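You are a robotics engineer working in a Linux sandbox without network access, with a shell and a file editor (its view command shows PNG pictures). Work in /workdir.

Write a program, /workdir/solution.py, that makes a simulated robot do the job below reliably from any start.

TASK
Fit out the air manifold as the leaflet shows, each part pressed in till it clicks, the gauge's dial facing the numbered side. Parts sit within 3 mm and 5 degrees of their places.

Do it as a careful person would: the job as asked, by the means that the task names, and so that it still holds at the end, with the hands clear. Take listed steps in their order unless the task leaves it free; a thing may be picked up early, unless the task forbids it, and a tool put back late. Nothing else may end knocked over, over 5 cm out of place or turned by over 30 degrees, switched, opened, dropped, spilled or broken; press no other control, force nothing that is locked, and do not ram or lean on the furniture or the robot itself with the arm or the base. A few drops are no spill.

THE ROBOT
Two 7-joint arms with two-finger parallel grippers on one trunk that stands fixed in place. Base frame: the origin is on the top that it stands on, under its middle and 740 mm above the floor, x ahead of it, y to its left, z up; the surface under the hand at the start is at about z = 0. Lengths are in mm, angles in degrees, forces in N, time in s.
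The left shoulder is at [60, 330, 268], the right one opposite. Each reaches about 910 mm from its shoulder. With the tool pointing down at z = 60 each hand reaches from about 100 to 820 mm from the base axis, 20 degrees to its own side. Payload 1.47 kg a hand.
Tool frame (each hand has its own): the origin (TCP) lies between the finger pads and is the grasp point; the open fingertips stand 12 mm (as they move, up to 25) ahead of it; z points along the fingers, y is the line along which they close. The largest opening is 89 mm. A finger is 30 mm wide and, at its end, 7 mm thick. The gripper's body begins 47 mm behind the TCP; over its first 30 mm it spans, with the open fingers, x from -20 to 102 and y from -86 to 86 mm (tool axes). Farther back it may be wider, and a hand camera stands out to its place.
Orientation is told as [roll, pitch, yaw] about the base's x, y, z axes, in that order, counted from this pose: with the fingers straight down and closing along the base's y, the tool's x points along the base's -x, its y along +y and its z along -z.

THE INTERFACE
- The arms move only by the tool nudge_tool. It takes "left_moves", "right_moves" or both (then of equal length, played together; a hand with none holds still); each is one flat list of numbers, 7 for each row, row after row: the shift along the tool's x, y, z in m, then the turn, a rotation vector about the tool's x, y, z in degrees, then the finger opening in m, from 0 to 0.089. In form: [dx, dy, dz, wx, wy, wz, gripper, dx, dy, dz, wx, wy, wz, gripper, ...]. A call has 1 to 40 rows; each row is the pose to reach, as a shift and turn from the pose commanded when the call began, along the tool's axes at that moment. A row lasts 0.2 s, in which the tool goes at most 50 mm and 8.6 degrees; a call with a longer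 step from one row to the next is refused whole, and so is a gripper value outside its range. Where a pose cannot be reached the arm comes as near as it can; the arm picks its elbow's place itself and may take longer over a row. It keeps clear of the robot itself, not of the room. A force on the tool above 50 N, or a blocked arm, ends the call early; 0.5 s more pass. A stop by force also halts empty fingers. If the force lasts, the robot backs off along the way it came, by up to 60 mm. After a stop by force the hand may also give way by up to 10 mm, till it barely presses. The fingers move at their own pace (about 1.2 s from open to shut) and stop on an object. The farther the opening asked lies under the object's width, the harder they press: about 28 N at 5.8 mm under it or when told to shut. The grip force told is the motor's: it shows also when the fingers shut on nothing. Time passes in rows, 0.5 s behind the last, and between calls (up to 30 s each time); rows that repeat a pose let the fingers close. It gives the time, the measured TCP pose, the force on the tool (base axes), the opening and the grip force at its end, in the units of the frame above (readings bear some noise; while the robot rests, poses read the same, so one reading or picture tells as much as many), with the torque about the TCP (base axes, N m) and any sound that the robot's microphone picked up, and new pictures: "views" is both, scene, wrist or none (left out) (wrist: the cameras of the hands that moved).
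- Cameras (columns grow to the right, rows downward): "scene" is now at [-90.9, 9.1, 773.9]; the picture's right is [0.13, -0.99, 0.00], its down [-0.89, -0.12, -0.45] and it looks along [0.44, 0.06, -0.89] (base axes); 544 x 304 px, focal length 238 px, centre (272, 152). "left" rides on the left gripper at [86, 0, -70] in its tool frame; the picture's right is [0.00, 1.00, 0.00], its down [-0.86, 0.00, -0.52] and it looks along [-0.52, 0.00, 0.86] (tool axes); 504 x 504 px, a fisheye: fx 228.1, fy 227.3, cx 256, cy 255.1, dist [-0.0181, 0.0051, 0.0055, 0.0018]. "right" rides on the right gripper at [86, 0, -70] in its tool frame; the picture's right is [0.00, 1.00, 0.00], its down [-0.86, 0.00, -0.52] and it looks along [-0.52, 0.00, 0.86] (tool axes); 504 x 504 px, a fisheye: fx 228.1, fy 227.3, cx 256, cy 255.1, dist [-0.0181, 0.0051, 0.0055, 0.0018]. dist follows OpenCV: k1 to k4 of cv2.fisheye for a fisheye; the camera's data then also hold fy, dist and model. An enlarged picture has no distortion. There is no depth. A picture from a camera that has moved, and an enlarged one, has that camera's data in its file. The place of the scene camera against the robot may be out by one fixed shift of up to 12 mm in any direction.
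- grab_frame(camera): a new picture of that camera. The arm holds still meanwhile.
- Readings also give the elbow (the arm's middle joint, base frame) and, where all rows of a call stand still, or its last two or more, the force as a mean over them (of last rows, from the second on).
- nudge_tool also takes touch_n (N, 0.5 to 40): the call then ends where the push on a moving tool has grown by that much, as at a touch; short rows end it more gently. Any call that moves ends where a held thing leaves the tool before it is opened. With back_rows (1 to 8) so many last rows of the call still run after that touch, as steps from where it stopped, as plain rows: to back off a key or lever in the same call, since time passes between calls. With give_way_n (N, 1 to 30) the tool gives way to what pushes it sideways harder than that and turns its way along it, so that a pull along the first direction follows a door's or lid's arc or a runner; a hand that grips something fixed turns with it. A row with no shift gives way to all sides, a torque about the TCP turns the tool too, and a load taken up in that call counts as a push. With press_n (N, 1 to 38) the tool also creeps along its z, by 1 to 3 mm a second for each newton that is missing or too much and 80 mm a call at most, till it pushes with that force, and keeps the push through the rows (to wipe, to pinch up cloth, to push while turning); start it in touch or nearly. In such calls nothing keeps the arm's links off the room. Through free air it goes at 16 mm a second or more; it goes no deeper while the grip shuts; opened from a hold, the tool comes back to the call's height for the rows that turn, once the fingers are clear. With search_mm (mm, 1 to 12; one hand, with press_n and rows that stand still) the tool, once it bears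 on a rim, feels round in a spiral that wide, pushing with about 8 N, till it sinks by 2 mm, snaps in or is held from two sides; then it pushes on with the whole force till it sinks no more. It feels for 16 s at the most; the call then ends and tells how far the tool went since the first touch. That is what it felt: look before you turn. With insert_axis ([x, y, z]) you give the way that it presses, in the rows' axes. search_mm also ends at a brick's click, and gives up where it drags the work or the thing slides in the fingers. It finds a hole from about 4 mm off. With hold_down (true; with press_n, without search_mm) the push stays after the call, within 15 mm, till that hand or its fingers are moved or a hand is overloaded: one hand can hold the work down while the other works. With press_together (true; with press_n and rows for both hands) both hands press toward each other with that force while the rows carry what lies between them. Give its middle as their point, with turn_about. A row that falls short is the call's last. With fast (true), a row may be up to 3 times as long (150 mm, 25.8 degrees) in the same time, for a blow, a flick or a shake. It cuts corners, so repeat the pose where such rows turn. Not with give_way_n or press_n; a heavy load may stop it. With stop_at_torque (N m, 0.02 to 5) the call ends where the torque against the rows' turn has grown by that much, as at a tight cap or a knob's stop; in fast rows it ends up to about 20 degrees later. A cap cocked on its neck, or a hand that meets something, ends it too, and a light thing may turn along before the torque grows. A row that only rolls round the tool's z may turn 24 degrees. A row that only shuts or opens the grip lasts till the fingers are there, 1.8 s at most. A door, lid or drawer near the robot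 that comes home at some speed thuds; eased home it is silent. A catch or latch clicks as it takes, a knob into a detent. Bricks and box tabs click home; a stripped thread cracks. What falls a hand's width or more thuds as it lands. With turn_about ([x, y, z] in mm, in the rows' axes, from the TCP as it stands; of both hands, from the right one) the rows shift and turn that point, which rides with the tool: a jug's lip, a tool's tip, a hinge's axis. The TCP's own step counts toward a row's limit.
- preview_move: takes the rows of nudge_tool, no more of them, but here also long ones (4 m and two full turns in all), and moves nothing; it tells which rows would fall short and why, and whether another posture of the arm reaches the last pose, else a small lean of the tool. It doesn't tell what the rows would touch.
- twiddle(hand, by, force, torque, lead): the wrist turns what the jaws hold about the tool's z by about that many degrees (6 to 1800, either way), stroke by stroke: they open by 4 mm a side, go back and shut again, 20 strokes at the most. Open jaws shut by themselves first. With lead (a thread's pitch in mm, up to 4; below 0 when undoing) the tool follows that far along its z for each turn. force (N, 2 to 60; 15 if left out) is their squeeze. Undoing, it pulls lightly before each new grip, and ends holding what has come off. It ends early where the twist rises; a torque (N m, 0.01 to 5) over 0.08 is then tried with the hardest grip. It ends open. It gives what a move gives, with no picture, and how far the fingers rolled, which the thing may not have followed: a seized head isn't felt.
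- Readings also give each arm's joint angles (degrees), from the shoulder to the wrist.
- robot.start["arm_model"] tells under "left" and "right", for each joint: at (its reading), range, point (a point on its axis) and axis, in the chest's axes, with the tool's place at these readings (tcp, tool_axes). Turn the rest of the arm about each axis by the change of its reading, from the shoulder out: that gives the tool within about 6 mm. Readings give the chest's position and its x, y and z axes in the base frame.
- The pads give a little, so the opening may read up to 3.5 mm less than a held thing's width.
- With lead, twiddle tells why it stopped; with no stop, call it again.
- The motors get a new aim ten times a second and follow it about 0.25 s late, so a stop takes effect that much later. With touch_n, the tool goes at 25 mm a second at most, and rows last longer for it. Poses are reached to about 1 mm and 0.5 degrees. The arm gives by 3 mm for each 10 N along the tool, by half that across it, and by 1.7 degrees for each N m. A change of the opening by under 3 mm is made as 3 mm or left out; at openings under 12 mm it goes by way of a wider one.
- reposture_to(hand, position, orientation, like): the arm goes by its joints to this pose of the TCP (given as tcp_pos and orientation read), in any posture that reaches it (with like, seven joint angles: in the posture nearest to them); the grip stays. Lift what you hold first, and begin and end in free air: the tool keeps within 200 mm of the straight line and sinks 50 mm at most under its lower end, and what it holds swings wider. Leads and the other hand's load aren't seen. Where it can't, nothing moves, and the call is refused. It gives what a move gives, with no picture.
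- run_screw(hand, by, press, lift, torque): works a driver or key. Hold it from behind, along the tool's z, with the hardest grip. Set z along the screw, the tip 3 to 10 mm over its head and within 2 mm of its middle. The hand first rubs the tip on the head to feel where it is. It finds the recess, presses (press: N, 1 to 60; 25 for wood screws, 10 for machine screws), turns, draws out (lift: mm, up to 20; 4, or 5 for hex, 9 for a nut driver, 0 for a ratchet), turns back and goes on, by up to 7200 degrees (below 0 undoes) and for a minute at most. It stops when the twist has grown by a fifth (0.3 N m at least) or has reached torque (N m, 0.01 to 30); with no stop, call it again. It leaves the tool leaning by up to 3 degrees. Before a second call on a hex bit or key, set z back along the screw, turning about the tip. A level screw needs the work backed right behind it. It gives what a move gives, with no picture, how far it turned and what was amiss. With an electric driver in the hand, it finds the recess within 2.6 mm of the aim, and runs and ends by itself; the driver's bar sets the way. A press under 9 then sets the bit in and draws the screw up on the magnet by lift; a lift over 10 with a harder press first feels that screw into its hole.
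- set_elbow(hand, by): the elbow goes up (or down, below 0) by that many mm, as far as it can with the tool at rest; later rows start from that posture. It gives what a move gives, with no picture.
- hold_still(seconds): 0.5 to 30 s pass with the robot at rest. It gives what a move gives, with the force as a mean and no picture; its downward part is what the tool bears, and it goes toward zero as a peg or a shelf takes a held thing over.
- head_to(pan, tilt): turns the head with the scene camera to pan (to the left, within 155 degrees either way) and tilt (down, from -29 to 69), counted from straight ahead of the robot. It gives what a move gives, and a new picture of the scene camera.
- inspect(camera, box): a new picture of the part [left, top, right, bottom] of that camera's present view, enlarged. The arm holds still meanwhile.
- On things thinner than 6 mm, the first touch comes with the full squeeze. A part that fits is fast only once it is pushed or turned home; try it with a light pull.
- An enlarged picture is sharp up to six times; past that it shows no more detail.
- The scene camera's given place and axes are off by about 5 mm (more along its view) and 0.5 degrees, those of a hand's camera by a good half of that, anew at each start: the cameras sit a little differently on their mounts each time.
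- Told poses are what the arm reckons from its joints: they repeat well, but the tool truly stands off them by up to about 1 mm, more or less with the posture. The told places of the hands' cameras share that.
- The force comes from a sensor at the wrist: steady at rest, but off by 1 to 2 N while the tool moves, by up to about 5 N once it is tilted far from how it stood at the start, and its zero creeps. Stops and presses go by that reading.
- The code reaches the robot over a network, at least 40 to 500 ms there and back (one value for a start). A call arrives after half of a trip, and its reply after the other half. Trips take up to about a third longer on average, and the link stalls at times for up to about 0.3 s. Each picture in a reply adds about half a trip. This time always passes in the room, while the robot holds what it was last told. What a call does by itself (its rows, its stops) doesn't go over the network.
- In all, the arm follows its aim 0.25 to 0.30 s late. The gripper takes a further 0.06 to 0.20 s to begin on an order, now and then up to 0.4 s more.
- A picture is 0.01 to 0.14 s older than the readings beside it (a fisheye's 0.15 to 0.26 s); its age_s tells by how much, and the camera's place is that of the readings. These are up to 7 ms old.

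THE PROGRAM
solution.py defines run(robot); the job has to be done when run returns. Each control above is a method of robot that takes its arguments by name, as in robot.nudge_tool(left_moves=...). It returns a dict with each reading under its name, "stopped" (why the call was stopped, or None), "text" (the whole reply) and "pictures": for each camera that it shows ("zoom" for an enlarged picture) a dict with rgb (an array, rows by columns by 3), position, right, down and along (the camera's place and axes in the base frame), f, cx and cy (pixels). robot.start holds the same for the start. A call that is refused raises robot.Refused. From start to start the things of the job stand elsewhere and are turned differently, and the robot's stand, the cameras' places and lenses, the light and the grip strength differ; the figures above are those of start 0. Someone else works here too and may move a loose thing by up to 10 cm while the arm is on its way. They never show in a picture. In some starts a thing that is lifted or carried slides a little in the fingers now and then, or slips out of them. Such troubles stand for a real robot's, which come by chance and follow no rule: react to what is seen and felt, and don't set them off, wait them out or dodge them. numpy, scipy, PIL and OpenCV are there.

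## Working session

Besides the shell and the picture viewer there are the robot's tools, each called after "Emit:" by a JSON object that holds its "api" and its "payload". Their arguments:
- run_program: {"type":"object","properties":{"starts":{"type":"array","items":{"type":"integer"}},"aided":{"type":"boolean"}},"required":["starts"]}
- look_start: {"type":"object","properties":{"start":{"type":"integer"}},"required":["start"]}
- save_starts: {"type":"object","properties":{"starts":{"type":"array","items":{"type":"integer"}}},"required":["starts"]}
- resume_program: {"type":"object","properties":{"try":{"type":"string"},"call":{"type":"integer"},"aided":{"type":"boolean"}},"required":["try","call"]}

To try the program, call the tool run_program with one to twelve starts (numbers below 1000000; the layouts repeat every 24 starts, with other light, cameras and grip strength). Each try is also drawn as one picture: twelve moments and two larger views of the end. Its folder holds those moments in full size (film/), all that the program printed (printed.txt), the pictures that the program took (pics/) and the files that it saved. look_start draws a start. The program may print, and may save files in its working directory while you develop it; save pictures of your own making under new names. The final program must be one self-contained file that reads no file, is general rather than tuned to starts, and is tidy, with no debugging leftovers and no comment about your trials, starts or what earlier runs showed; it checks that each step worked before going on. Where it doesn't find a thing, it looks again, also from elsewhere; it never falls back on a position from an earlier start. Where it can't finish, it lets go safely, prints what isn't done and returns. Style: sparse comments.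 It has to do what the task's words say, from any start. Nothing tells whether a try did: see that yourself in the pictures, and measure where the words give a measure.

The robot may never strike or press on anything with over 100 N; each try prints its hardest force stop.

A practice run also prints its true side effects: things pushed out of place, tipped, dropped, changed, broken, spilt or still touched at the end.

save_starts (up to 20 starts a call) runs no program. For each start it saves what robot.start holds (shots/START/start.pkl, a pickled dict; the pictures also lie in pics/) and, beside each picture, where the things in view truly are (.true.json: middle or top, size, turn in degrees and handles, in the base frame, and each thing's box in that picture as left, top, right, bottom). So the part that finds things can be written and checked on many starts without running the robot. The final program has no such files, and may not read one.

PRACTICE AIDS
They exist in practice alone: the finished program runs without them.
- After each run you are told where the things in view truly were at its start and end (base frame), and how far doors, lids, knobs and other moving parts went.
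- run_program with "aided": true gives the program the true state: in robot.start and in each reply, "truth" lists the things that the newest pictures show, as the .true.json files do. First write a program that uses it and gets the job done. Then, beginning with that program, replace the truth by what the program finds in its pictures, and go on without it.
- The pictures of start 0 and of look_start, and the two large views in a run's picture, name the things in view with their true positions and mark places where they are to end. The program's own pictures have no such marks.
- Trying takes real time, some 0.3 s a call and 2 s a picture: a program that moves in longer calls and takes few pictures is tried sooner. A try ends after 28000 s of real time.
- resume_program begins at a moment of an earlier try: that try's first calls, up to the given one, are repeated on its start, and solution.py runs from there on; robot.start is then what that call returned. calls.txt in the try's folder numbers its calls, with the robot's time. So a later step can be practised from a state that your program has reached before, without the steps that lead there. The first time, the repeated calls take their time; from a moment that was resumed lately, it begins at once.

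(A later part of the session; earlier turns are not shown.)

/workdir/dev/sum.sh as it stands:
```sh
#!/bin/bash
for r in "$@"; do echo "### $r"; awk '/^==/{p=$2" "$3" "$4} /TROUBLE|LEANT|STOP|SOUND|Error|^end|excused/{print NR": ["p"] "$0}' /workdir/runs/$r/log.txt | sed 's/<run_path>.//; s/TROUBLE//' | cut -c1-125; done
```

Emit:
{"api": "run_program", "payload": {"starts": [24,25,26,27,28,29,31,32,33,34], "aided": true}}

```text
start 24: the program ran to its end; ended at 1405 s after 835 calls; force stops 0; side effects: none; picture: runs/034_start24/film.png
truly, at the start (base frame, mm): red manifold block middle [325.0, 78.0, 19.0], turned -90.0 degrees; large brass cartridge middle [62.0, 116.0, 12.0], turned 179.0 degrees; blue release collet middle [103.0, -56.0, 9.0], turned -129.0 degrees; large brass cartridge middle [435.0, 51.0, 12.0], turned 80.0 degrees; blue release collet middle [249.0, -248.0, 9.0], turned 31.0 degrees; small brass cartridge middle [186.0, 288.0, 12.0], turned 177.0 degrees; orange release collet middle [120.0, 207.0, 9.0], turned -18.0 degrees; large brass cartridge middle [538.0, 312.0, 12.0], turned -25.0 degrees; blue release collet middle [393.0, -37.0, 9.0], turned 138.0 degrees; small brass cartridge middle [430.0, 101.0, 12.0], turned -32.0 degrees; orange release collet middle [167.0, 86.0, 9.0], turned 77.0 degrees; push-in hose tail middle [259.0, -49.0, 9.0], turned -134.0 degrees; push-in hose tail middle [443.0, -18.0, 9.0], turned -12.0 degrees; yellow blanking stopper middle [409.0, -147.0, 10.0], turned -91.0 degrees; sintered bronze silencer middle [229.0, 361.0, 8.0], turned -82.0 degrees; black pressure gauge middle [382.0, -220.0, 10.0], turned -51.0 degrees
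truly, at the end (base frame, mm): red manifold block middle [322.0, 76.0, 19.0], turned -90.0 degrees; large brass cartridge middle [322.0, 33.0, 36.0], turned 135.0 degrees; large brass cartridge middle [322.0, 113.0, 36.0], turned 170.0 degrees; blue release collet middle [321.0, 153.0, 47.0], turned 121.0 degrees; small brass cartridge middle [322.0, 73.0, 36.0], turned 163.0 degrees; orange release collet middle [322.0, 73.0, 47.0], turned 175.0 degrees; large brass cartridge middle [321.0, 153.0, 36.0], turned -69.0 degrees; blue release collet middle [322.0, 33.0, 47.0], turned 79.0 degrees; small brass cartridge middle [323.0, -7.0, 36.0], turned -78.0 degrees; orange release collet middle [323.0, -7.0, 47.0], turned 49.0 degrees; push-in hose tail middle [321.0, 153.0, 58.0], turned 169.0 degrees; push-in hose tail middle [322.0, 33.0, 58.0], turned 169.0 degrees; yellow blanking stopper middle [322.0, 113.0, 53.0], turned 180.0 degrees; sintered bronze silencer middle [323.0, -7.0, 57.0], turned 90.0 degrees; black pressure gauge middle [322.0, 73.0, 69.0], turned -89.0 degrees; black plunger switch middle [220.0, 543.0, 23.0], turned -91.0 degrees

start 25: the program ran to its end; ended at 1311 s after 764 calls; force stops 0; side effects: none; picture: runs/034_start25/film.png
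truly, at the start (base frame, mm): red manifold block middle [325.0, 178.0, 19.0], turned -90.0 degrees; large brass cartridge middle [477.0, 445.0, 12.0], turned 17.0 degrees; blue release collet middle [164.0, 2.0, 9.0], turned -53.0 degrees; large brass cartridge middle [404.0, 426.0, 12.0], turned -116.0 degrees; blue release collet middle [165.0, 328.0, 9.0], turned -14.0 degrees; small brass cartridge middle [225.0, 471.0, 12.0], turned -132.0 degrees; orange release collet middle [134.0, 148.0, 9.0], turned 142.0 degrees; large brass cartridge middle [113.0, 417.0, 12.0], turned 132.0 degrees; blue release collet middle [134.0, 243.0, 9.0], turned 78.0 degrees; small brass cartridge middle [248.0, 296.0, 12.0], turned 35.0 degrees; orange release collet middle [412.0, 128.0, 9.0], turned -59.0 degrees; push-in hose tail middle [395.0, 77.0, 9.0], turned -134.0 degrees; push-in hose tail middle [404.0, 267.0, 9.0], turned -157.0 degrees; yellow blanking stopper middle [271.0, -121.0, 10.0], turned 153.0 degrees; sintered bronze silencer middle [354.0, 347.0, 29.0], turned 160.0 degrees; black pressure gauge middle [423.0, 178.0, 10.0], turned -162.0 degrees
truly, at the end (base frame, mm): red manifold block middle [323.0, 179.0, 19.0], turned -92.0 degrees; large brass cartridge middle [322.0, 136.0, 36.0], turned -56.0 degrees; large brass cartridge middle [325.0, 256.0, 36.0], turned 152.0 degrees; blue release collet middle [324.0, 216.0, 47.0], turned 166.0 degrees; small brass cartridge middle [323.0, 176.0, 36.0], turned -133.0 degrees; blue release collet middle [325.0, 256.0, 47.0], turned 123.0 degrees; small brass cartridge middle [321.0, 96.0, 36.0], turned 4.0 degrees; orange release collet middle [323.0, 176.0, 47.0], turned -17.0 degrees; push-in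 hose tail middle [322.0, 136.0, 58.0], turned -103.0 degrees; push-in hose tail middle [325.0, 256.0, 58.0], turned 165.0 degrees; yellow blanking stopper middle [324.0, 216.0, 53.0], turned 178.0 degrees; sintered bronze silencer middle [321.0, 96.0, 57.0], turned 150.0 degrees; black pressure gauge middle [323.0, 176.0, 69.0], turned -92.0 degrees; knurled thumb nut middle [220.0, 577.0, 23.0], turned -129.0 degrees; black plunger switch middle [220.0, 643.0, 23.0], turned -91.0 degrees; black plunger switch middle [279.0, 577.0, 23.0], turned -95.0 degrees

start 26: the program ran to its end; ended at 1290 s after 725 calls; force stops 0; side effects: none; picture: runs/034_start26/film.png
truly, at the start (base frame, mm): red manifold block middle [335.0, 144.0, 19.0], turned -89.0 degrees; large brass cartridge middle [149.0, 167.0, 12.0], turned 129.0 degrees; blue release collet middle [163.0, 114.0, 9.0], turned 135.0 degrees; large brass cartridge middle [287.0, 416.0, 12.0], turned -67.0 degrees; blue release collet middle [79.0, 117.0, 9.0], turned -147.0 degrees; small brass cartridge middle [116.0, 262.0, 12.0], turned -77.0 degrees; orange release collet middle [405.0, 237.0, 9.0], turned 165.0 degrees; large brass cartridge middle [460.0, 351.0, 12.0], turned 141.0 degrees; blue release collet middle [417.0, 23.0, 9.0], turned -56.0 degrees; small brass cartridge middle [409.0, 79.0, 12.0], turned 155.0 degrees; orange release collet middle [198.0, -199.0, 9.0], turned 59.0 degrees; push-in hose tail middle [122.0, -55.0, 9.0], turned 24.0 degrees; push-in hose tail middle [143.0, -112.0, 9.0], turned -134.0 degrees; yellow blanking stopper middle [152.0, -192.0, 10.0], turned 70.0 degrees; sintered bronze silencer middle [179.0, 269.0, 8.0], turned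 35.0 degrees; black pressure gauge middle [392.0, -59.0, 37.0], turned 42.0 degrees
truly, at the end (base frame, mm): red manifold block middle [334.0, 142.0, 19.0], turned -89.0 degrees; large brass cartridge middle [335.0, 100.0, 36.0], turned 54.0 degrees; blue release collet middle [332.0, 220.0, 47.0], turned 74.0 degrees; large brass cartridge middle [333.0, 180.0, 36.0], turned -66.0 degrees; blue release collet middle [333.0, 180.0, 47.0], turned 169.0 degrees; small brass cartridge middle [336.0, 60.0, 36.0], turned -128.0 degrees; orange release collet middle [334.0, 140.0, 47.0], turned 105.0 degrees; large brass cartridge middle [332.0, 220.0, 36.0], turned 53.0 degrees; blue release collet middle [335.0, 100.0, 47.0], turned -131.0 degrees; small brass cartridge middle [334.0, 140.0, 36.0], turned -128.0 degrees; push-in hose tail middle [332.0, 220.0, 58.0], turned -179.0 degrees; yellow blanking stopper middle [333.0, 180.0, 53.0], turned -179.0 degrees; sintered bronze silencer middle [336.0, 60.0, 57.0], turned 31.0 degrees; black pressure gauge middle [334.0, 140.0, 69.0], turned -88.0 degrees; knurled thumb nut middle [220.0, 527.0, 23.0], turned -129.0 degrees; black plunger switch middle [220.0, 593.0, 23.0], turned -91.0 degrees

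start 27: the program ran to its end; ended at 1286 s after 758 calls; force stops 0; side effects: none; picture: runs/034_start27/film.png
truly, at the start (base frame, mm): red manifold block middle [340.0, 59.0, 19.0], turned 84.0 degrees; large brass cartridge middle [447.0, 305.0, 12.0], turned -146.0 degrees; blue release collet middle [438.0, 250.0, 9.0], turned 123.0 degrees; large brass cartridge middle [124.0, 130.0, 12.0], turned 87.0 degrees; blue release collet middle [236.0, 156.0, 10.0], turned 130.0 degrees; small brass cartridge middle [61.0, 248.0, 12.0], turned -117.0 degrees; orange release collet middle [329.0, 376.0, 9.0], turned 162.0 degrees; large brass cartridge middle [222.0, 360.0, 12.0], turned 87.0 degrees; blue release collet middle [233.0, -246.0, 9.0], turned -51.0 degrees; small brass cartridge middle [468.0, 88.0, 12.0], turned 84.0 degrees; orange release collet middle [144.0, 53.0, 9.0], turned 105.0 degrees; push-in hose tail middle [108.0, -171.0, 9.0], turned -56.0 degrees; push-in hose tail middle [421.0, -58.0, 9.0], turned 153.0 degrees; yellow blanking stopper middle [106.0, -20.0, 10.0], turned 100.0 degrees; sintered bronze silencer middle [160.0, 235.0, 8.0], turned 63.0 degrees; black pressure gauge middle [310.0, -230.0, 10.0], turned -116.0 degrees
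truly, at the end (base frame, mm): red manifold block middle [339.0, 58.0, 19.0], turned 84.0 degrees; large brass cartridge middle [330.0, -19.0, 36.0], turned 163.0 degrees; blue release collet middle [335.0, 21.0, 47.0], turned 73.0 degrees; large brass cartridge middle [344.0, 101.0, 36.0], turned 33.0 degrees; blue release collet middle [344.0, 101.0, 47.0], turned 50.0 degrees; small brass cartridge middle [348.0, 140.0, 36.0], turned 137.0 degrees; orange release collet middle [348.0, 140.0, 47.0], turned 156.0 degrees; large brass cartridge middle [335.0, 21.0, 36.0], turned 34.0 degrees; blue release collet middle [330.0, -19.0, 47.0], turned 34.0 degrees; small brass cartridge middle [339.0, 61.0, 36.0], turned 31.0 degrees; orange release collet middle [339.0, 61.0, 47.0], turned -174.0 degrees; push-in hose tail middle [344.0, 101.0, 58.0], turned 161.0 degrees; push-in hose tail middle [330.0, -19.0, 58.0], turned 161.0 degrees; yellow blanking stopper middle [335.0, 21.0, 53.0], turned 174.0 degrees; sintered bronze silencer middle [348.0, 140.0, 57.0], turned 154.0 degrees; black pressure gauge middle [339.0, 61.0, 69.0], turned 83.0 degrees

start 28: the program ran to its end; ended at 1267 s after 762 calls; force stops 0; side effects: none; picture: runs/034_start28/film.png
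truly, at the start (base frame, mm): red manifold block middle [321.0, 67.0, 19.0], turned -92.0 degrees; large brass cartridge middle [237.0, 372.0, 12.0], turned -33.0 degrees; blue release collet middle [403.0, 43.0, 9.0], turned -59.0 degrees; large brass cartridge middle [499.0, 323.0, 12.0], turned 149.0 degrees; blue release collet middle [88.0, 0.0, 9.0], turned -135.0 degrees; small brass cartridge middle [45.0, 138.0, 12.0], turned 142.0 degrees; orange release collet middle [166.0, -2.0, 9.0], turned 89.0 degrees; large brass cartridge middle [404.0, 119.0, 12.0], turned -169.0 degrees; blue release collet middle [105.0, -133.0, 9.0], turned 44.0 degrees; small brass cartridge middle [195.0, 197.0, 12.0], turned 70.0 degrees; orange release collet middle [414.0, -88.0, 9.0], turned -42.0 degrees; push-in hose tail middle [373.0, -232.0, 9.0], turned 100.0 degrees; push-in hose tail middle [102.0, 64.0, 9.0], turned 106.0 degrees; yellow blanking stopper middle [103.0, -211.0, 10.0], turned -128.0 degrees; sintered bronze silencer middle [411.0, 276.0, 8.0], turned 142.0 degrees; black pressure gauge middle [419.0, -169.0, 10.0], turned -47.0 degrees
truly, at the end (base frame, mm): red manifold block middle [321.0, 67.0, 19.0], turned -92.0 degrees; large brass cartridge middle [319.0, 24.0, 36.0], turned 145.0 degrees; blue release collet middle [323.0, 144.0, 47.0], turned -121.0 degrees; large brass cartridge middle [323.0, 144.0, 36.0], turned 87.0 degrees; blue release collet middle [322.0, 104.0, 47.0], turned 72.0 degrees; small brass cartridge middle [321.0, 64.0, 36.0], turned 89.0 degrees; orange release collet middle [321.0, 64.0, 47.0], turned 58.0 degrees; large brass cartridge middle [322.0, 104.0, 36.0], turned 159.0 degrees; blue release collet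 middle [319.0, 24.0, 47.0], turned 119.0 degrees; small brass cartridge middle [318.0, -16.0, 36.0], turned -22.0 degrees; orange release collet middle [318.0, -16.0, 47.0], turned 48.0 degrees; push-in hose tail middle [319.0, 24.0, 58.0], turned 167.0 degrees; sintered bronze silencer middle [318.0, -16.0, 57.0], turned 0.0 degrees; black pressure gauge middle [321.0, 64.0, 69.0], turned -91.0 degrees; amber clear cover middle [226.0, -535.0, 32.0], turned -90.0 degrees; heavy fork contact middle [232.0, -378.0, 24.0], turned -111.0 degrees

start 29: the program ran to its end; ended at 1455 s after 782 calls; force stops 0; side effects: none; picture: runs/034_start29/film.png
truly, at the start (base frame, mm): red manifold block middle [384.0, 79.0, 19.0], turned -77.0 degrees; large brass cartridge middle [371.0, 358.0, 12.0], turned 128.0 degrees; blue release collet middle [178.0, 19.0, 9.0], turned 11.0 degrees; large brass cartridge middle [291.0, 82.0, 12.0], turned -14.0 degrees; blue release collet middle [149.0, 147.0, 9.0], turned 24.0 degrees; small brass cartridge middle [499.0, 316.0, 12.0], turned 179.0 degrees; orange release collet middle [158.0, -30.0, 9.0], turned 135.0 degrees; large brass cartridge middle [13.0, 144.0, 12.0], turned -50.0 degrees; blue release collet middle [427.0, -163.0, 9.0], turned -145.0 degrees; small brass cartridge middle [452.0, 297.0, 12.0], turned -146.0 degrees; orange release collet middle [290.0, 14.0, 9.0], turned 34.0 degrees; push-in hose tail middle [88.0, 105.0, 9.0], turned 73.0 degrees; push-in hose tail middle [90.0, -66.0, 9.0], turned 11.0 degrees; yellow blanking stopper middle [78.0, -196.0, 10.0], turned 8.0 degrees; sintered bronze silencer middle [251.0, 369.0, 8.0], turned -104.0 degrees; black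 pressure gauge middle [401.0, -64.0, 10.0], turned -168.0 degrees
truly, at the end (base frame, mm): red manifold block middle [382.0, 77.0, 19.0], turned -78.0 degrees; large brass cartridge middle [374.0, 114.0, 36.0], turned 95.0 degrees; blue release collet middle [366.0, 153.0, 47.0], turned -170.0 degrees; large brass cartridge middle [391.0, 35.0, 36.0], turned -84.0 degrees; blue release collet middle [391.0, 36.0, 47.0], turned -28.0 degrees; small brass cartridge middle [383.0, 75.0, 36.0], turned 127.0 degrees; orange release collet middle [383.0, 75.0, 47.0], turned -166.0 degrees; blue release collet middle [374.0, 114.0, 47.0], turned -146.0 degrees; small brass cartridge middle [400.0, -4.0, 36.0], turned 166.0 degrees; orange release collet middle [400.0, -4.0, 47.0], turned -29.0 degrees; push-in hose tail middle [391.0, 35.0, 58.0], turned 26.0 degrees; push-in hose tail middle [366.0, 153.0, 58.0], turned -178.0 degrees; yellow blanking stopper middle [374.0, 114.0, 53.0], turned -168.0 degrees; sintered bronze silencer middle [400.0, -4.0, 57.0], turned 162.0 degrees; black pressure gauge middle [383.0, 75.0, 69.0], turned -78.0 degrees; black plunger switch middle [220.0, 543.0, 23.0], turned -91.0 degrees

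start 31: the program ran to its end; ended at 1580 s after 843 calls; force stops 0; side effects: none; picture: runs/034_start31/film.png
truly, at the start (base frame, mm): red manifold block middle [311.0, 73.0, 19.0], turned -92.0 degrees; large brass cartridge middle [158.0, 244.0, 12.0], turned -4.0 degrees; blue release collet middle [415.0, 163.0, 9.0], turned -65.0 degrees; large brass cartridge middle [289.0, 373.0, 12.0], turned 7.0 degrees; blue release collet middle [420.0, 236.0, 9.0], turned -5.0 degrees; small brass cartridge middle [92.0, 114.0, 12.0], turned -129.0 degrees; orange release collet middle [155.0, 182.0, 9.0], turned 150.0 degrees; large brass cartridge middle [96.0, 207.0, 12.0], turned 62.0 degrees; blue release collet middle [221.0, -241.0, 9.0], turned 6.0 degrees; small brass cartridge middle [499.0, 346.0, 12.0], turned 132.0 degrees; push-in hose tail middle [314.0, -233.0, 9.0], turned -25.0 degrees; push-in hose tail middle [148.0, 58.0, 9.0], turned -145.0 degrees; yellow blanking stopper middle [141.0, -18.0, 10.0], turned 80.0 degrees; sintered bronze silencer middle [396.0, 84.0, 8.0], turned 84.0 degrees; black pressure gauge middle [414.0, 18.0, 10.0], turned -98.0 degrees; air manifold leaflet middle [584.0, 64.0, 133.0], turned -94.0 degrees
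truly, at the end (base frame, mm): red manifold block middle [311.0, 73.0, 19.0], turned -92.0 degrees; large brass cartridge middle [312.0, 110.0, 36.0], turned -97.0 degrees; blue release collet middle [310.0, 30.0, 47.0], turned -98.0 degrees; large brass cartridge middle [313.0, 150.0, 36.0], turned -25.0 degrees; blue release collet middle [312.0, 110.0, 47.0], turned -51.0 degrees; small brass cartridge middle [308.0, -10.0, 36.0], turned 139.0 degrees; orange release collet middle [311.0, 70.0, 47.0], turned 55.0 degrees; large brass cartridge middle [310.0, 30.0, 36.0], turned -89.0 degrees; small brass cartridge middle [311.0, 70.0, 36.0], turned 144.0 degrees; push-in hose tail middle [310.0, 30.0, 58.0], turned -170.0 degrees; push-in hose tail middle [313.0, 150.0, 58.0], turned 154.0 degrees; yellow blanking stopper middle [312.0, 110.0, 53.0], turned 179.0 degrees; sintered bronze silencer middle [308.0, -10.0, 57.0], turned 180.0 degrees; black pressure gauge middle [311.0, 70.0, 69.0], turned -92.0 degrees; amber clear cover middle [226.0, -535.0, 32.0], turned -90.0 degrees; heavy fork contact middle [232.0, -378.0, 24.0], turned -111.0 degrees

start 32: the program ran to its end; ended at 1732 s after 908 calls; force stops 0; side effects: none; picture: runs/034_start32/film.png
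truly, at the start (base frame, mm): red manifold block middle [316.0, 81.0, 19.0], turned -91.0 degrees; large brass cartridge middle [162.0, 8.0, 12.0], turned -18.0 degrees; blue release collet middle [124.0, -69.0, 9.0], turned 161.0 degrees; large brass cartridge middle [86.0, 162.0, 12.0], turned -127.0 degrees; blue release collet middle [152.0, 184.0, 9.0], turned 108.0 degrees; small brass cartridge middle [436.0, 287.0, 12.0], turned 16.0 degrees; orange release collet middle [117.0, 73.0, 9.0], turned 107.0 degrees; large brass cartridge middle [414.0, 27.0, 12.0], turned -153.0 degrees; blue release collet middle [425.0, -48.0, 9.0], turned 115.0 degrees; small brass cartridge middle [155.0, 124.0, 12.0], turned -168.0 degrees; orange release collet middle [435.0, -151.0, 9.0], turned -79.0 degrees; push-in hose tail middle [143.0, -240.0, 9.0], turned 156.0 degrees; push-in hose tail middle [266.0, -218.0, 9.0], turned 79.0 degrees; yellow blanking stopper middle [411.0, 141.0, 10.0], turned -121.0 degrees; sintered bronze silencer middle [148.0, 252.0, 8.0], turned 18.0 degrees; black pressure gauge middle [166.0, -102.0, 10.0], turned 161.0 degrees
truly, at the end (base frame, mm): red manifold block middle [313.0, 81.0, 19.0], turned -93.0 degrees; large brass cartridge middle [311.0, 39.0, 36.0], turned -96.0 degrees; large brass cartridge middle [315.0, 119.0, 36.0], turned 155.0 degrees; blue release collet middle [317.0, 159.0, 47.0], turned 137.0 degrees; small brass cartridge middle [313.0, 79.0, 36.0], turned 45.0 degrees; large brass cartridge middle [317.0, 159.0, 36.0], turned 143.0 degrees; blue release collet middle [311.0, 39.0, 47.0], turned 23.0 degrees; small brass cartridge middle [310.0, -1.0, 36.0], turned 114.0 degrees; orange release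 collet middle [313.0, 79.0, 47.0], turned 24.0 degrees; push-in hose tail middle [311.0, 39.0, 58.0], turned 166.0 degrees; yellow blanking stopper middle [315.0, 119.0, 53.0], turned 177.0 degrees; sintered bronze silencer middle [310.0, -1.0, 57.0], turned 120.0 degrees; black pressure gauge middle [313.0, 79.0, 69.0], turned -93.0 degrees; amber clear cover middle [226.0, -535.0, 32.0], turned -90.0 degrees; blue contact base middle [340.0, -535.0, 36.0], turned -90.0 degrees; black plunger switch middle [220.0, 543.0, 23.0], turned -91.0 degrees

start 33: the program ran to its end; ended at 1169 s after 716 calls; force stops 0; side effects: none; picture: runs/034_start33/film.png
truly, at the start (base frame, mm): red manifold block middle [315.0, 74.0, 19.0], turned -84.0 degrees; large brass cartridge middle [486.0, 346.0, 12.0], turned 125.0 degrees; blue release collet middle [402.0, 62.0, 9.0], turned -128.0 degrees; large brass cartridge middle [84.0, 130.0, 12.0], turned -100.0 degrees; blue release collet middle [408.0, -232.0, 9.0], turned 82.0 degrees; small brass cartridge middle [108.0, 52.0, 12.0], turned -178.0 degrees; orange release collet middle [149.0, 235.0, 9.0], turned 113.0 degrees; large brass cartridge middle [445.0, 137.0, 12.0], turned 180.0 degrees; blue release collet middle [154.0, 40.0, 9.0], turned 58.0 degrees; small brass cartridge middle [131.0, 108.0, 12.0], turned -128.0 degrees; orange release collet middle [430.0, -72.0, 9.0], turned 174.0 degrees; push-in hose tail middle [99.0, -55.0, 9.0], turned 46.0 degrees; push-in hose tail middle [498.0, -178.0, 9.0], turned 50.0 degrees; yellow blanking stopper middle [166.0, -126.0, 10.0], turned -105.0 degrees; sintered bronze silencer middle [426.0, 252.0, 8.0], turned 174.0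 degrees; black pressure gauge middle [221.0, -209.0, 10.0], turned 71.0 degrees
truly, at the end (base frame, mm): red manifold block middle [315.0, 73.0, 19.0], turned -84.0 degrees; large brass cartridge middle [306.0, 150.0, 36.0], turned 103.0 degrees; blue release collet middle [319.0, 30.0, 47.0], turned 164.0 degrees; large brass cartridge middle [319.0, 30.0, 36.0], turned -138.0 degrees; blue release collet middle [311.0, 110.0, 47.0], turned -166.0 degrees; small brass cartridge middle [324.0, -9.0, 36.0], turned 99.0 degrees; orange release collet middle [324.0, -9.0, 47.0], turned 47.0 degrees; large brass cartridge middle [311.0, 110.0, 36.0], turned 155.0 degrees; blue release collet middle [306.0, 150.0, 47.0], turned 115.0 degrees; small brass cartridge middle [315.0, 70.0, 36.0], turned 179.0 degrees; orange release collet middle [315.0, 70.0, 47.0], turned 89.0 degrees; push-in hose tail middle [306.0, 150.0, 58.0], turned 174.0 degrees; push-in hose tail middle [319.0, 30.0, 58.0], turned 173.0 degrees; yellow blanking stopper middle [311.0, 110.0, 53.0], turned -174.0 degrees; sintered bronze silencer middle [324.0, -9.0, 57.0], turned 97.0 degrees; black pressure gauge middle [315.0, 70.0, 69.0], turned -84.0 degrees

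start 34: the program ran to its end; ended at 1235 s after 697 calls; force stops 0; side effects: none; picture: runs/034_start34/film.png
truly, at the start (base frame, mm): red manifold block middle [310.0, 79.0, 19.0], turned -92.0 degrees; large brass cartridge middle [121.0, 255.0, 12.0], turned -60.0 degrees; blue release collet middle [105.0, 57.0, 9.0], turned 93.0 degrees; large brass cartridge middle [409.0, 12.0, 12.0], turned 176.0 degrees; blue release collet middle [330.0, -238.0, 9.0], turned -33.0 degrees; small brass cartridge middle [489.0, 314.0, 12.0], turned -154.0 degrees; orange release collet middle [414.0, 199.0, 9.0], turned 17.0 degrees; large brass cartridge middle [129.0, 111.0, 12.0], turned 104.0 degrees; blue release collet middle [139.0, -75.0, 9.0], turned 26.0 degrees; small brass cartridge middle [419.0, 296.0, 12.0], turned 179.0 degrees; orange release collet middle [162.0, -1.0, 9.0], turned 136.0 degrees; push-in hose tail middle [406.0, 115.0, 9.0], turned 74.0 degrees; push-in hose tail middle [411.0, -93.0, 9.0], turned 117.0 degrees; yellow blanking stopper middle [112.0, -158.0, 10.0], turned 151.0 degrees; sintered bronze silencer middle [218.0, 199.0, 8.0], turned 79.0 degrees; black pressure gauge middle [36.0, -116.0, 10.0], turned -35.0 degrees
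truly, at the end (base frame, mm): red manifold block middle [308.0, 79.0, 19.0], turned -93.0 degrees; large brass cartridge middle [313.0, 156.0, 36.0], turned -3.0 degrees; blue release collet middle [306.0, 37.0, 47.0], turned 107.0 degrees; large brass cartridge middle [306.0, 37.0, 36.0], turned 160.0 degrees; blue release collet middle [310.0, 116.0, 47.0], turned 39.0 degrees; small brass cartridge middle [304.0, -3.0, 36.0], turned 172.0 degrees; orange release collet middle [308.0, 77.0, 47.0], turned -17.0 degrees; large brass cartridge middle [310.0, 116.0, 36.0], turned 70.0 degrees; blue release collet middle [313.0, 156.0, 47.0], turned 82.0 degrees; small brass cartridge middle [308.0, 77.0, 36.0], turned 102.0 degrees; orange release collet middle [304.0, -3.0, 47.0], turned 161.0 degrees; push-in hose tail middle [313.0, 156.0, 58.0], turned 167.0 degrees; push-in hose tail middle [306.0, 37.0, 58.0], turned -173.0 degrees; yellow blanking stopper middle [310.0, 116.0, 53.0], turned 177.0 degrees; sintered bronze silencer middle [304.0, -3.0, 57.0], turned -1.0 degrees; black pressure gauge middle [308.0, 77.0, 69.0], turned -93.0 degrees
```

```bash
cd /workdir; ls runs | tail -15; for r in runs/034_*; do echo "== $r"; cat $r/printed.txt | head -20; grep -c HOME $r/log.txt; done
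```

```text
031_start8
031_start9
032_start3
033_start11
033_start6
034_start24
034_start25
034_start26
034_start27
034_start28
034_start29
034_start31
034_start32
034_start33
034_start34
== runs/034_start24
15
== runs/034_start25
15
== runs/034_start26
15
== runs/034_start27
15
== runs/034_start28
15
== runs/034_start29
15
== runs/034_start31
15
== runs/034_start32
15
== runs/034_start33
15
== runs/034_start34
15
```

```bash
cd /workdir; dev/sum.sh $(cd runs; ls -d 034_*) 2>&1 | cut -c1-220 | head -150
```

```text
### 034_start24
18: []    excused: Refusal: reposture_to was refused: it found no way there; nothing moved
209: [orange collet 5] SOUND 430 heard: pop
293: [hose tail 4]  the hose tail is not where it was seen 
299: [hose tail 4]  the hose tail is not where it was seen 
333: [silencer 5 1561]  the fingers met something beside the silencer 
340: [silencer 5 1561]  the fingers met something beside the silencer 
348: [silencer 5 1561]  the fingers met something beside the silencer 
355: [silencer 5 1561]  the fingers met something beside the silencer 
408: [gauge 3 1755] end 1856 1404.5 835
### 034_start25
2: []    excused: Trouble: the arm did not get where it was sent
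93: [large cartridge 4] STOP 214 nudge_tool stopped in row 4 (left hand): the held thing left the tool; the commanded pose is
94: [large cartridge 4]  the large cartridge slipped out of the left hand 
194: [orange collet 3]  the orange collet is not between the fingers 
198: [orange collet 3]  the orange collet is not where it was seen 
366: [gauge 3 1653]  the gauge has moved 
392: [gauge 3 1653] end 1783 1310.7 764
### 034_start26
18: []    excused: Refusal: reposture_to was refused: it found no way there; nothing moved
65: [small cartridge 3] STOP 166 nudge_tool stopped in row 5 (right hand): the held thing left the tool; the commanded pose i
66: [small cartridge 3]  the small cartridge slipped out of the right hand 
315: [silencer 5 1482]    excused: Trouble: the arm did not get where it was sent
359: [gauge 3 1607] end 1675 1290.3 725
### 034_start27
18: []    excused: Refusal: reposture_to was refused: it found no way there; nothing moved
43: [large cartridge 2]    excused: Trouble: the arm did not get where it was sent
84: [small cartridge 3] STOP 191 reposture_to stopped (right hand): the held thing left the tool; the commanded pose is now t
85: [small cartridge 3]  the small cartridge slipped out of the right hand 
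198: [orange collet 3] SOUND 391 heard: pop
386: [gauge 3 1607]    excused: Refusal: reposture_to was refused: it found no way there; nothing moved
397: [gauge 3 1607] end 1754 1286.4 758
### 034_start28
18: []    excused: Refusal: reposture_to was refused: it found no way there; nothing moved
362: [gauge 3 1489] end 1633 1266.8 762
### 034_start29
21: []    excused: Refusal: reposture_to was refused: it found no way there; nothing moved
51: [large cartridge 2] STOP 140 nudge_tool stopped in row 5 (right hand): the held thing left the tool; the commanded pose i
52: [large cartridge 2]  the large cartridge slipped out of the right hand 
142: [blue collet 1]  the fingers met something beside the blue collet 
191: [orange collet 3] SOUND 393 heard: pop
244: [hose tail 1] STOP 484 reposture_to stopped (right hand): the held thing left the tool; the commanded pose is now the me
245: [hose tail 1]  the hose tail slipped out of the right hand 
301: [stopper 2 1420]    excused: Refusal: reposture_to was refused: it found no way there; nothing moved
350: [silencer 5 1656]  the fingers met something beside the silencer 
404: [gauge 3 1776] end 1890 1454.8 782
### 034_start31
18: []    excused: Refusal: reposture_to was refused: it found no way there; nothing moved
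82: [large cartridge 4]  the large cartridge is not where it was seen 
108: [small cartridge 5]  the small cartridge is not where it was seen 
228: [hose tail 1]  the hose tail is not where it was seen 
234: [hose tail 1]  the hose tail is not where it was seen 
289: [hose tail 4]  the hose tail is not where it was seen 
292: [hose tail 4]    excused: Refusal: reposture_to was refused: it found no way there; nothing moved
393: [gauge 3 1781] end 1963 1579.4 843
### 034_start32
16: []    excused: Refusal: reposture_to was refused: it found no way there; nothing moved
19: []    excused: Refusal: reposture_to was refused: it found no way there; nothing moved
25: []    excused: Refusal: reposture_to was refused: it found no way there; nothing moved
75: [small cartridge 3] STOP 170 reposture_to stopped (left hand): the held thing left the tool; the commanded pose is now th
76: [small cartridge 3]  the small cartridge slipped out of the left hand 
96: [small cartridge 3]    excused: Refusal: reposture_to was refused: it found no way there; nothing moved
304: [hose tail 4]    excused: Refusal: reposture_to was refused: it found no way there; nothing moved
310: [hose tail 4]  the hose tail is not where it was seen 
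357: [silencer 5 1698] STOP 701 reposture_to stopped (right hand): the held thing left the tool; the commanded pose is now th
358: [silencer 5 1698] SOUND 701 heard: thud
359: [silencer 5 1698]  the silencer slipped out of the right hand 
368: [silencer 5 1698] STOP 714 nudge_tool stopped in row 5 (right hand): the held thing left the tool; the commanded pose is
369: [silencer 5 1698]  the silencer slipped out of the right hand 
376: [silencer 5 1698]  the silencer has moved 
410: [gauge 3 1887]  the gauge has moved 
418: [gauge 3 1887] STOP 796 nudge_tool stopped in row 5 (left hand): the held thing left the tool; the commanded pose is now
419: [gauge 3 1887]  the gauge slipped out of the left hand 
441: [gauge 3 1887] STOP 849 nudge_tool stopped in row 5 (left hand): the held thing left the tool; the commanded pose is now
442: [gauge 3 1887]  the gauge slipped out of the left hand 
471: [gauge 3 1887]    excused: Refusal: reposture_to was refused: it found no way there; nothing moved
472: [gauge 3 1887] end 2126 1731.1 908
### 034_start33
18: []    excused: of the above exception, another exception occurred:
113: [blue collet 1]    excused: Trouble: the arm did not get where it was sent
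143: [blue collet 2] SOUND 306 heard: pop
317: [gauge 3 1439]  the gauge has moved 
353: [gauge 3 1439] end 1605 1169.2 716
### 034_start34
18: []    excused: Refusal: reposture_to was refused: it found no way there; nothing moved
349: [gauge 3 1513]    excused: Trouble: the arm did not get where it was sent
350: [gauge 3 1513] end 1657 1235.3 697
```

```bash
cd /workdir; ls runs/034_start33; sed -n 10,30p runs/034_start33/log.txt | cut -c1-250; for r in runs/034_*; do echo "== $r"; grep HOME $r/log.txt | cut -c1-160 | tail -15; done | head -70
```

```text
calls.txt
film
film.png
log.txt
pics
printed.txt
rec.pkl
solution.py
calib left 0.75
calib left 0.74
calib left 0.79
calib rms 0.3659336269751475 [314.8  72.3   0. ] -83.63607007867871
REFUSED 52 reposture_to it found no way there; nothing moved
cards [(array([ 599., -506.,   87.]), np.float64(199.0)), (array([625., 103.,  84.]), np.float64(221.0)), (array([632., 669.,  78.]), np.float64(194.0))]
REFUSED 75 reposture_to it found no way there; nothing moved
posture off 77 [-187.2   36.9  187.2   -0.9    2.5    3.     5.9] [  77.7  -16.4 -126.1  138.7  -43.7  156.8  -17.6]
   excused: of the above exception, another exception occurred:

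<run_path>.Trouble: the arm did not get where it was sent
survey [('blue ', np.float64(154.0), np.float64(39.0), np.float64(0.82)), ('blue ', np.float64(408.0), np.float64(-229.0), np.float64(0.8)), ('large', np.float64(486.0), np.float64(346.0), np.float64(0.75)), ('blue ', np.float64(401.0), np.float64(62
== large cartridge 1 354 187.8 86
examine large cartridge [('large', array([486. , 346.2,  11.6]), 0.97, 0.69, 0)] TRUE[-0.  -0.2  0.4] 0
   tipped 0.66 0.6
grasp left head 0.4 38.1 -0.3
   tipped 0.6 0.42
second [485.4 345.6  11.5] [-0.6 -0.6 -0. ] 0.6 0.1 TRUE[0.6 0.4 0.5] 0
   third 0.8 TRUE[0.6 0.5 0.4] 0
   down -0.0907869922859481 [-1.   0.3 -0.1] [ 0.6 -0.4  0. ]
   take large cartridge 28.1 28.1 [ 0.3 -0.4  0.5]
== runs/034_start24
HOME large cartridge 1 True 0.3 [-4.6  2.2]
HOME large cartridge 2 True 0.6 [-3.6  3.7]
HOME small cartridge 3 True 0.4 [-2.2 -3.8]
HOME large cartridge 4 True 0.8 [-3.9 -3.9]
HOME small cartridge 5 True 0.7 [-3.4 -2.9]
HOME blue collet 1 True 0.2 [-4.8  2.4]
HOME blue collet 2 True 0.3 [-4.4  3. ]
HOME orange collet 3 True 0.6 [-0.7 -2.5]
HOME blue collet 4 True 0.6 [-2.2 -2.8]
HOME orange collet 5 True 0.7 [-2.2 -2.9]
HOME hose tail 1 True 0.2 [-4.   2.9]
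HOME stopper 2 True 0.6 [-1.5 -3.2]
HOME hose tail 4 True 0.7 [-2.  -2.9]
HOME silencer 5 True 0.7 [-1.8 -2.3]
HOME gauge 3 True 0.2 [ 0.2 -0. ]
== runs/034_start25
HOME large cartridge 1 True 0.6 [-5.3  0.5]
HOME large cartridge 2 True 0.5 [-4.7  1.4]
HOME small cartridge 3 True 0.6 [-4.4  2.3]
HOME large cartridge 4 True 0.6 [-3.9  2.8]
HOME small cartridge 5 True 0.5 [-2.1 -3.5]
HOME blue collet 1 True 0.6 [-1.5 -1.1]
HOME blue collet 2 True 0.6 [-0.3 -2. ]
HOME orange collet 3 True 0.7 [-4.2  2.2]
HOME blue collet 4 True 0.7 [-3.5  2. ]
HOME orange collet 5 True 0.8 [-1.3 -3.2]
HOME hose tail 1 True 0.4 [-5.4  1.8]
HOME stopper 2 True 0.9 [-0.1 -0.8]
HOME hose tail 4 True 0.6 [-5.8  3.7]
HOME silencer 5 True 0.7 [-3.9  3.2]
HOME gauge 3 True 0.6 [0.9 0. ]
== runs/034_start26
HOME large cartridge 1 True 0.2 [-5.3  1.5]
HOME large cartridge 2 True 0.3 [-4.6  2.6]
HOME small cartridge 3 True 0.2 [-4.5  3.3]
HOME large cartridge 4 True 0.4 [-0.7 -2.7]
HOME small cartridge 5 True 0.2 [-3.7  2.7]
HOME blue collet 1 True 0.3 [-0.5 -2. ]
HOME blue collet 2 True 0.4 [-1.6 -2.2]
HOME orange collet 3 True 0.3 [-1.2 -3.2]
HOME blue collet 4 True 0.4 [-1.4 -3.1]
HOME orange collet 5 True 0.2 [-4.1  4. ]
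HOME hose tail 1 True 0.2 [-1.2 -2.1]
HOME stopper 2 True 0.4 [-0.8 -2. ]
HOME hose tail 4 True 0.2 [-3.6  2.8]
HOME silencer 5 True 0.3 [-3.4  3.9]
HOME gauge 3 True 0.0 [ 0.  -0.1]
== runs/034_start27
HOME large cartridge 1 True -0.9 [-2.   2.9]
HOME large cartridge 2 True 0.2 [-3.1 -3.4]
HOME small cartridge 3 True 0.4 [-2.3 -3. ]
HOME large cartridge 4 True 0.2 [-2.3 -2.7]
HOME small cartridge 5 True -0.6 [-4.8  3.2]
HOME blue collet 1 True -0.8 [-2.8  3.9]
HOME blue collet 2 True -0.8 [-3.2  2.7]
HOME orange collet 3 True -0.5 [-3.5  4.6]
HOME blue collet 4 True -0.5 [-4.5  3.3]
HOME orange collet 5 True -0.6 [-5.1  3. ]
HOME hose tail 1 True 0.3 [-3.4 -4.2]
HOME stopper 2 True -0.5 [-3.   2.8]
HOME hose tail 4 True 0.1 [-1.6 -2.1]
HOME silencer 5 True -0.6 [-5.1  4.2]
HOME gauge 3 True 0.2 [-0.2  1. ]
== runs/034_start28
HOME large cartridge 1 True 0.3 [-4.5  3. ]
HOME large cartridge 2 True 0.2 [-3.5  3.2]
HOME small cartridge 3 True 0.6 [-1.4 -4.2]
HOME large cartridge 4 True 0.3 [-3.6  2.6]
HOME small cartridge 5 True 0.3 [-2.8 -3.5]
```

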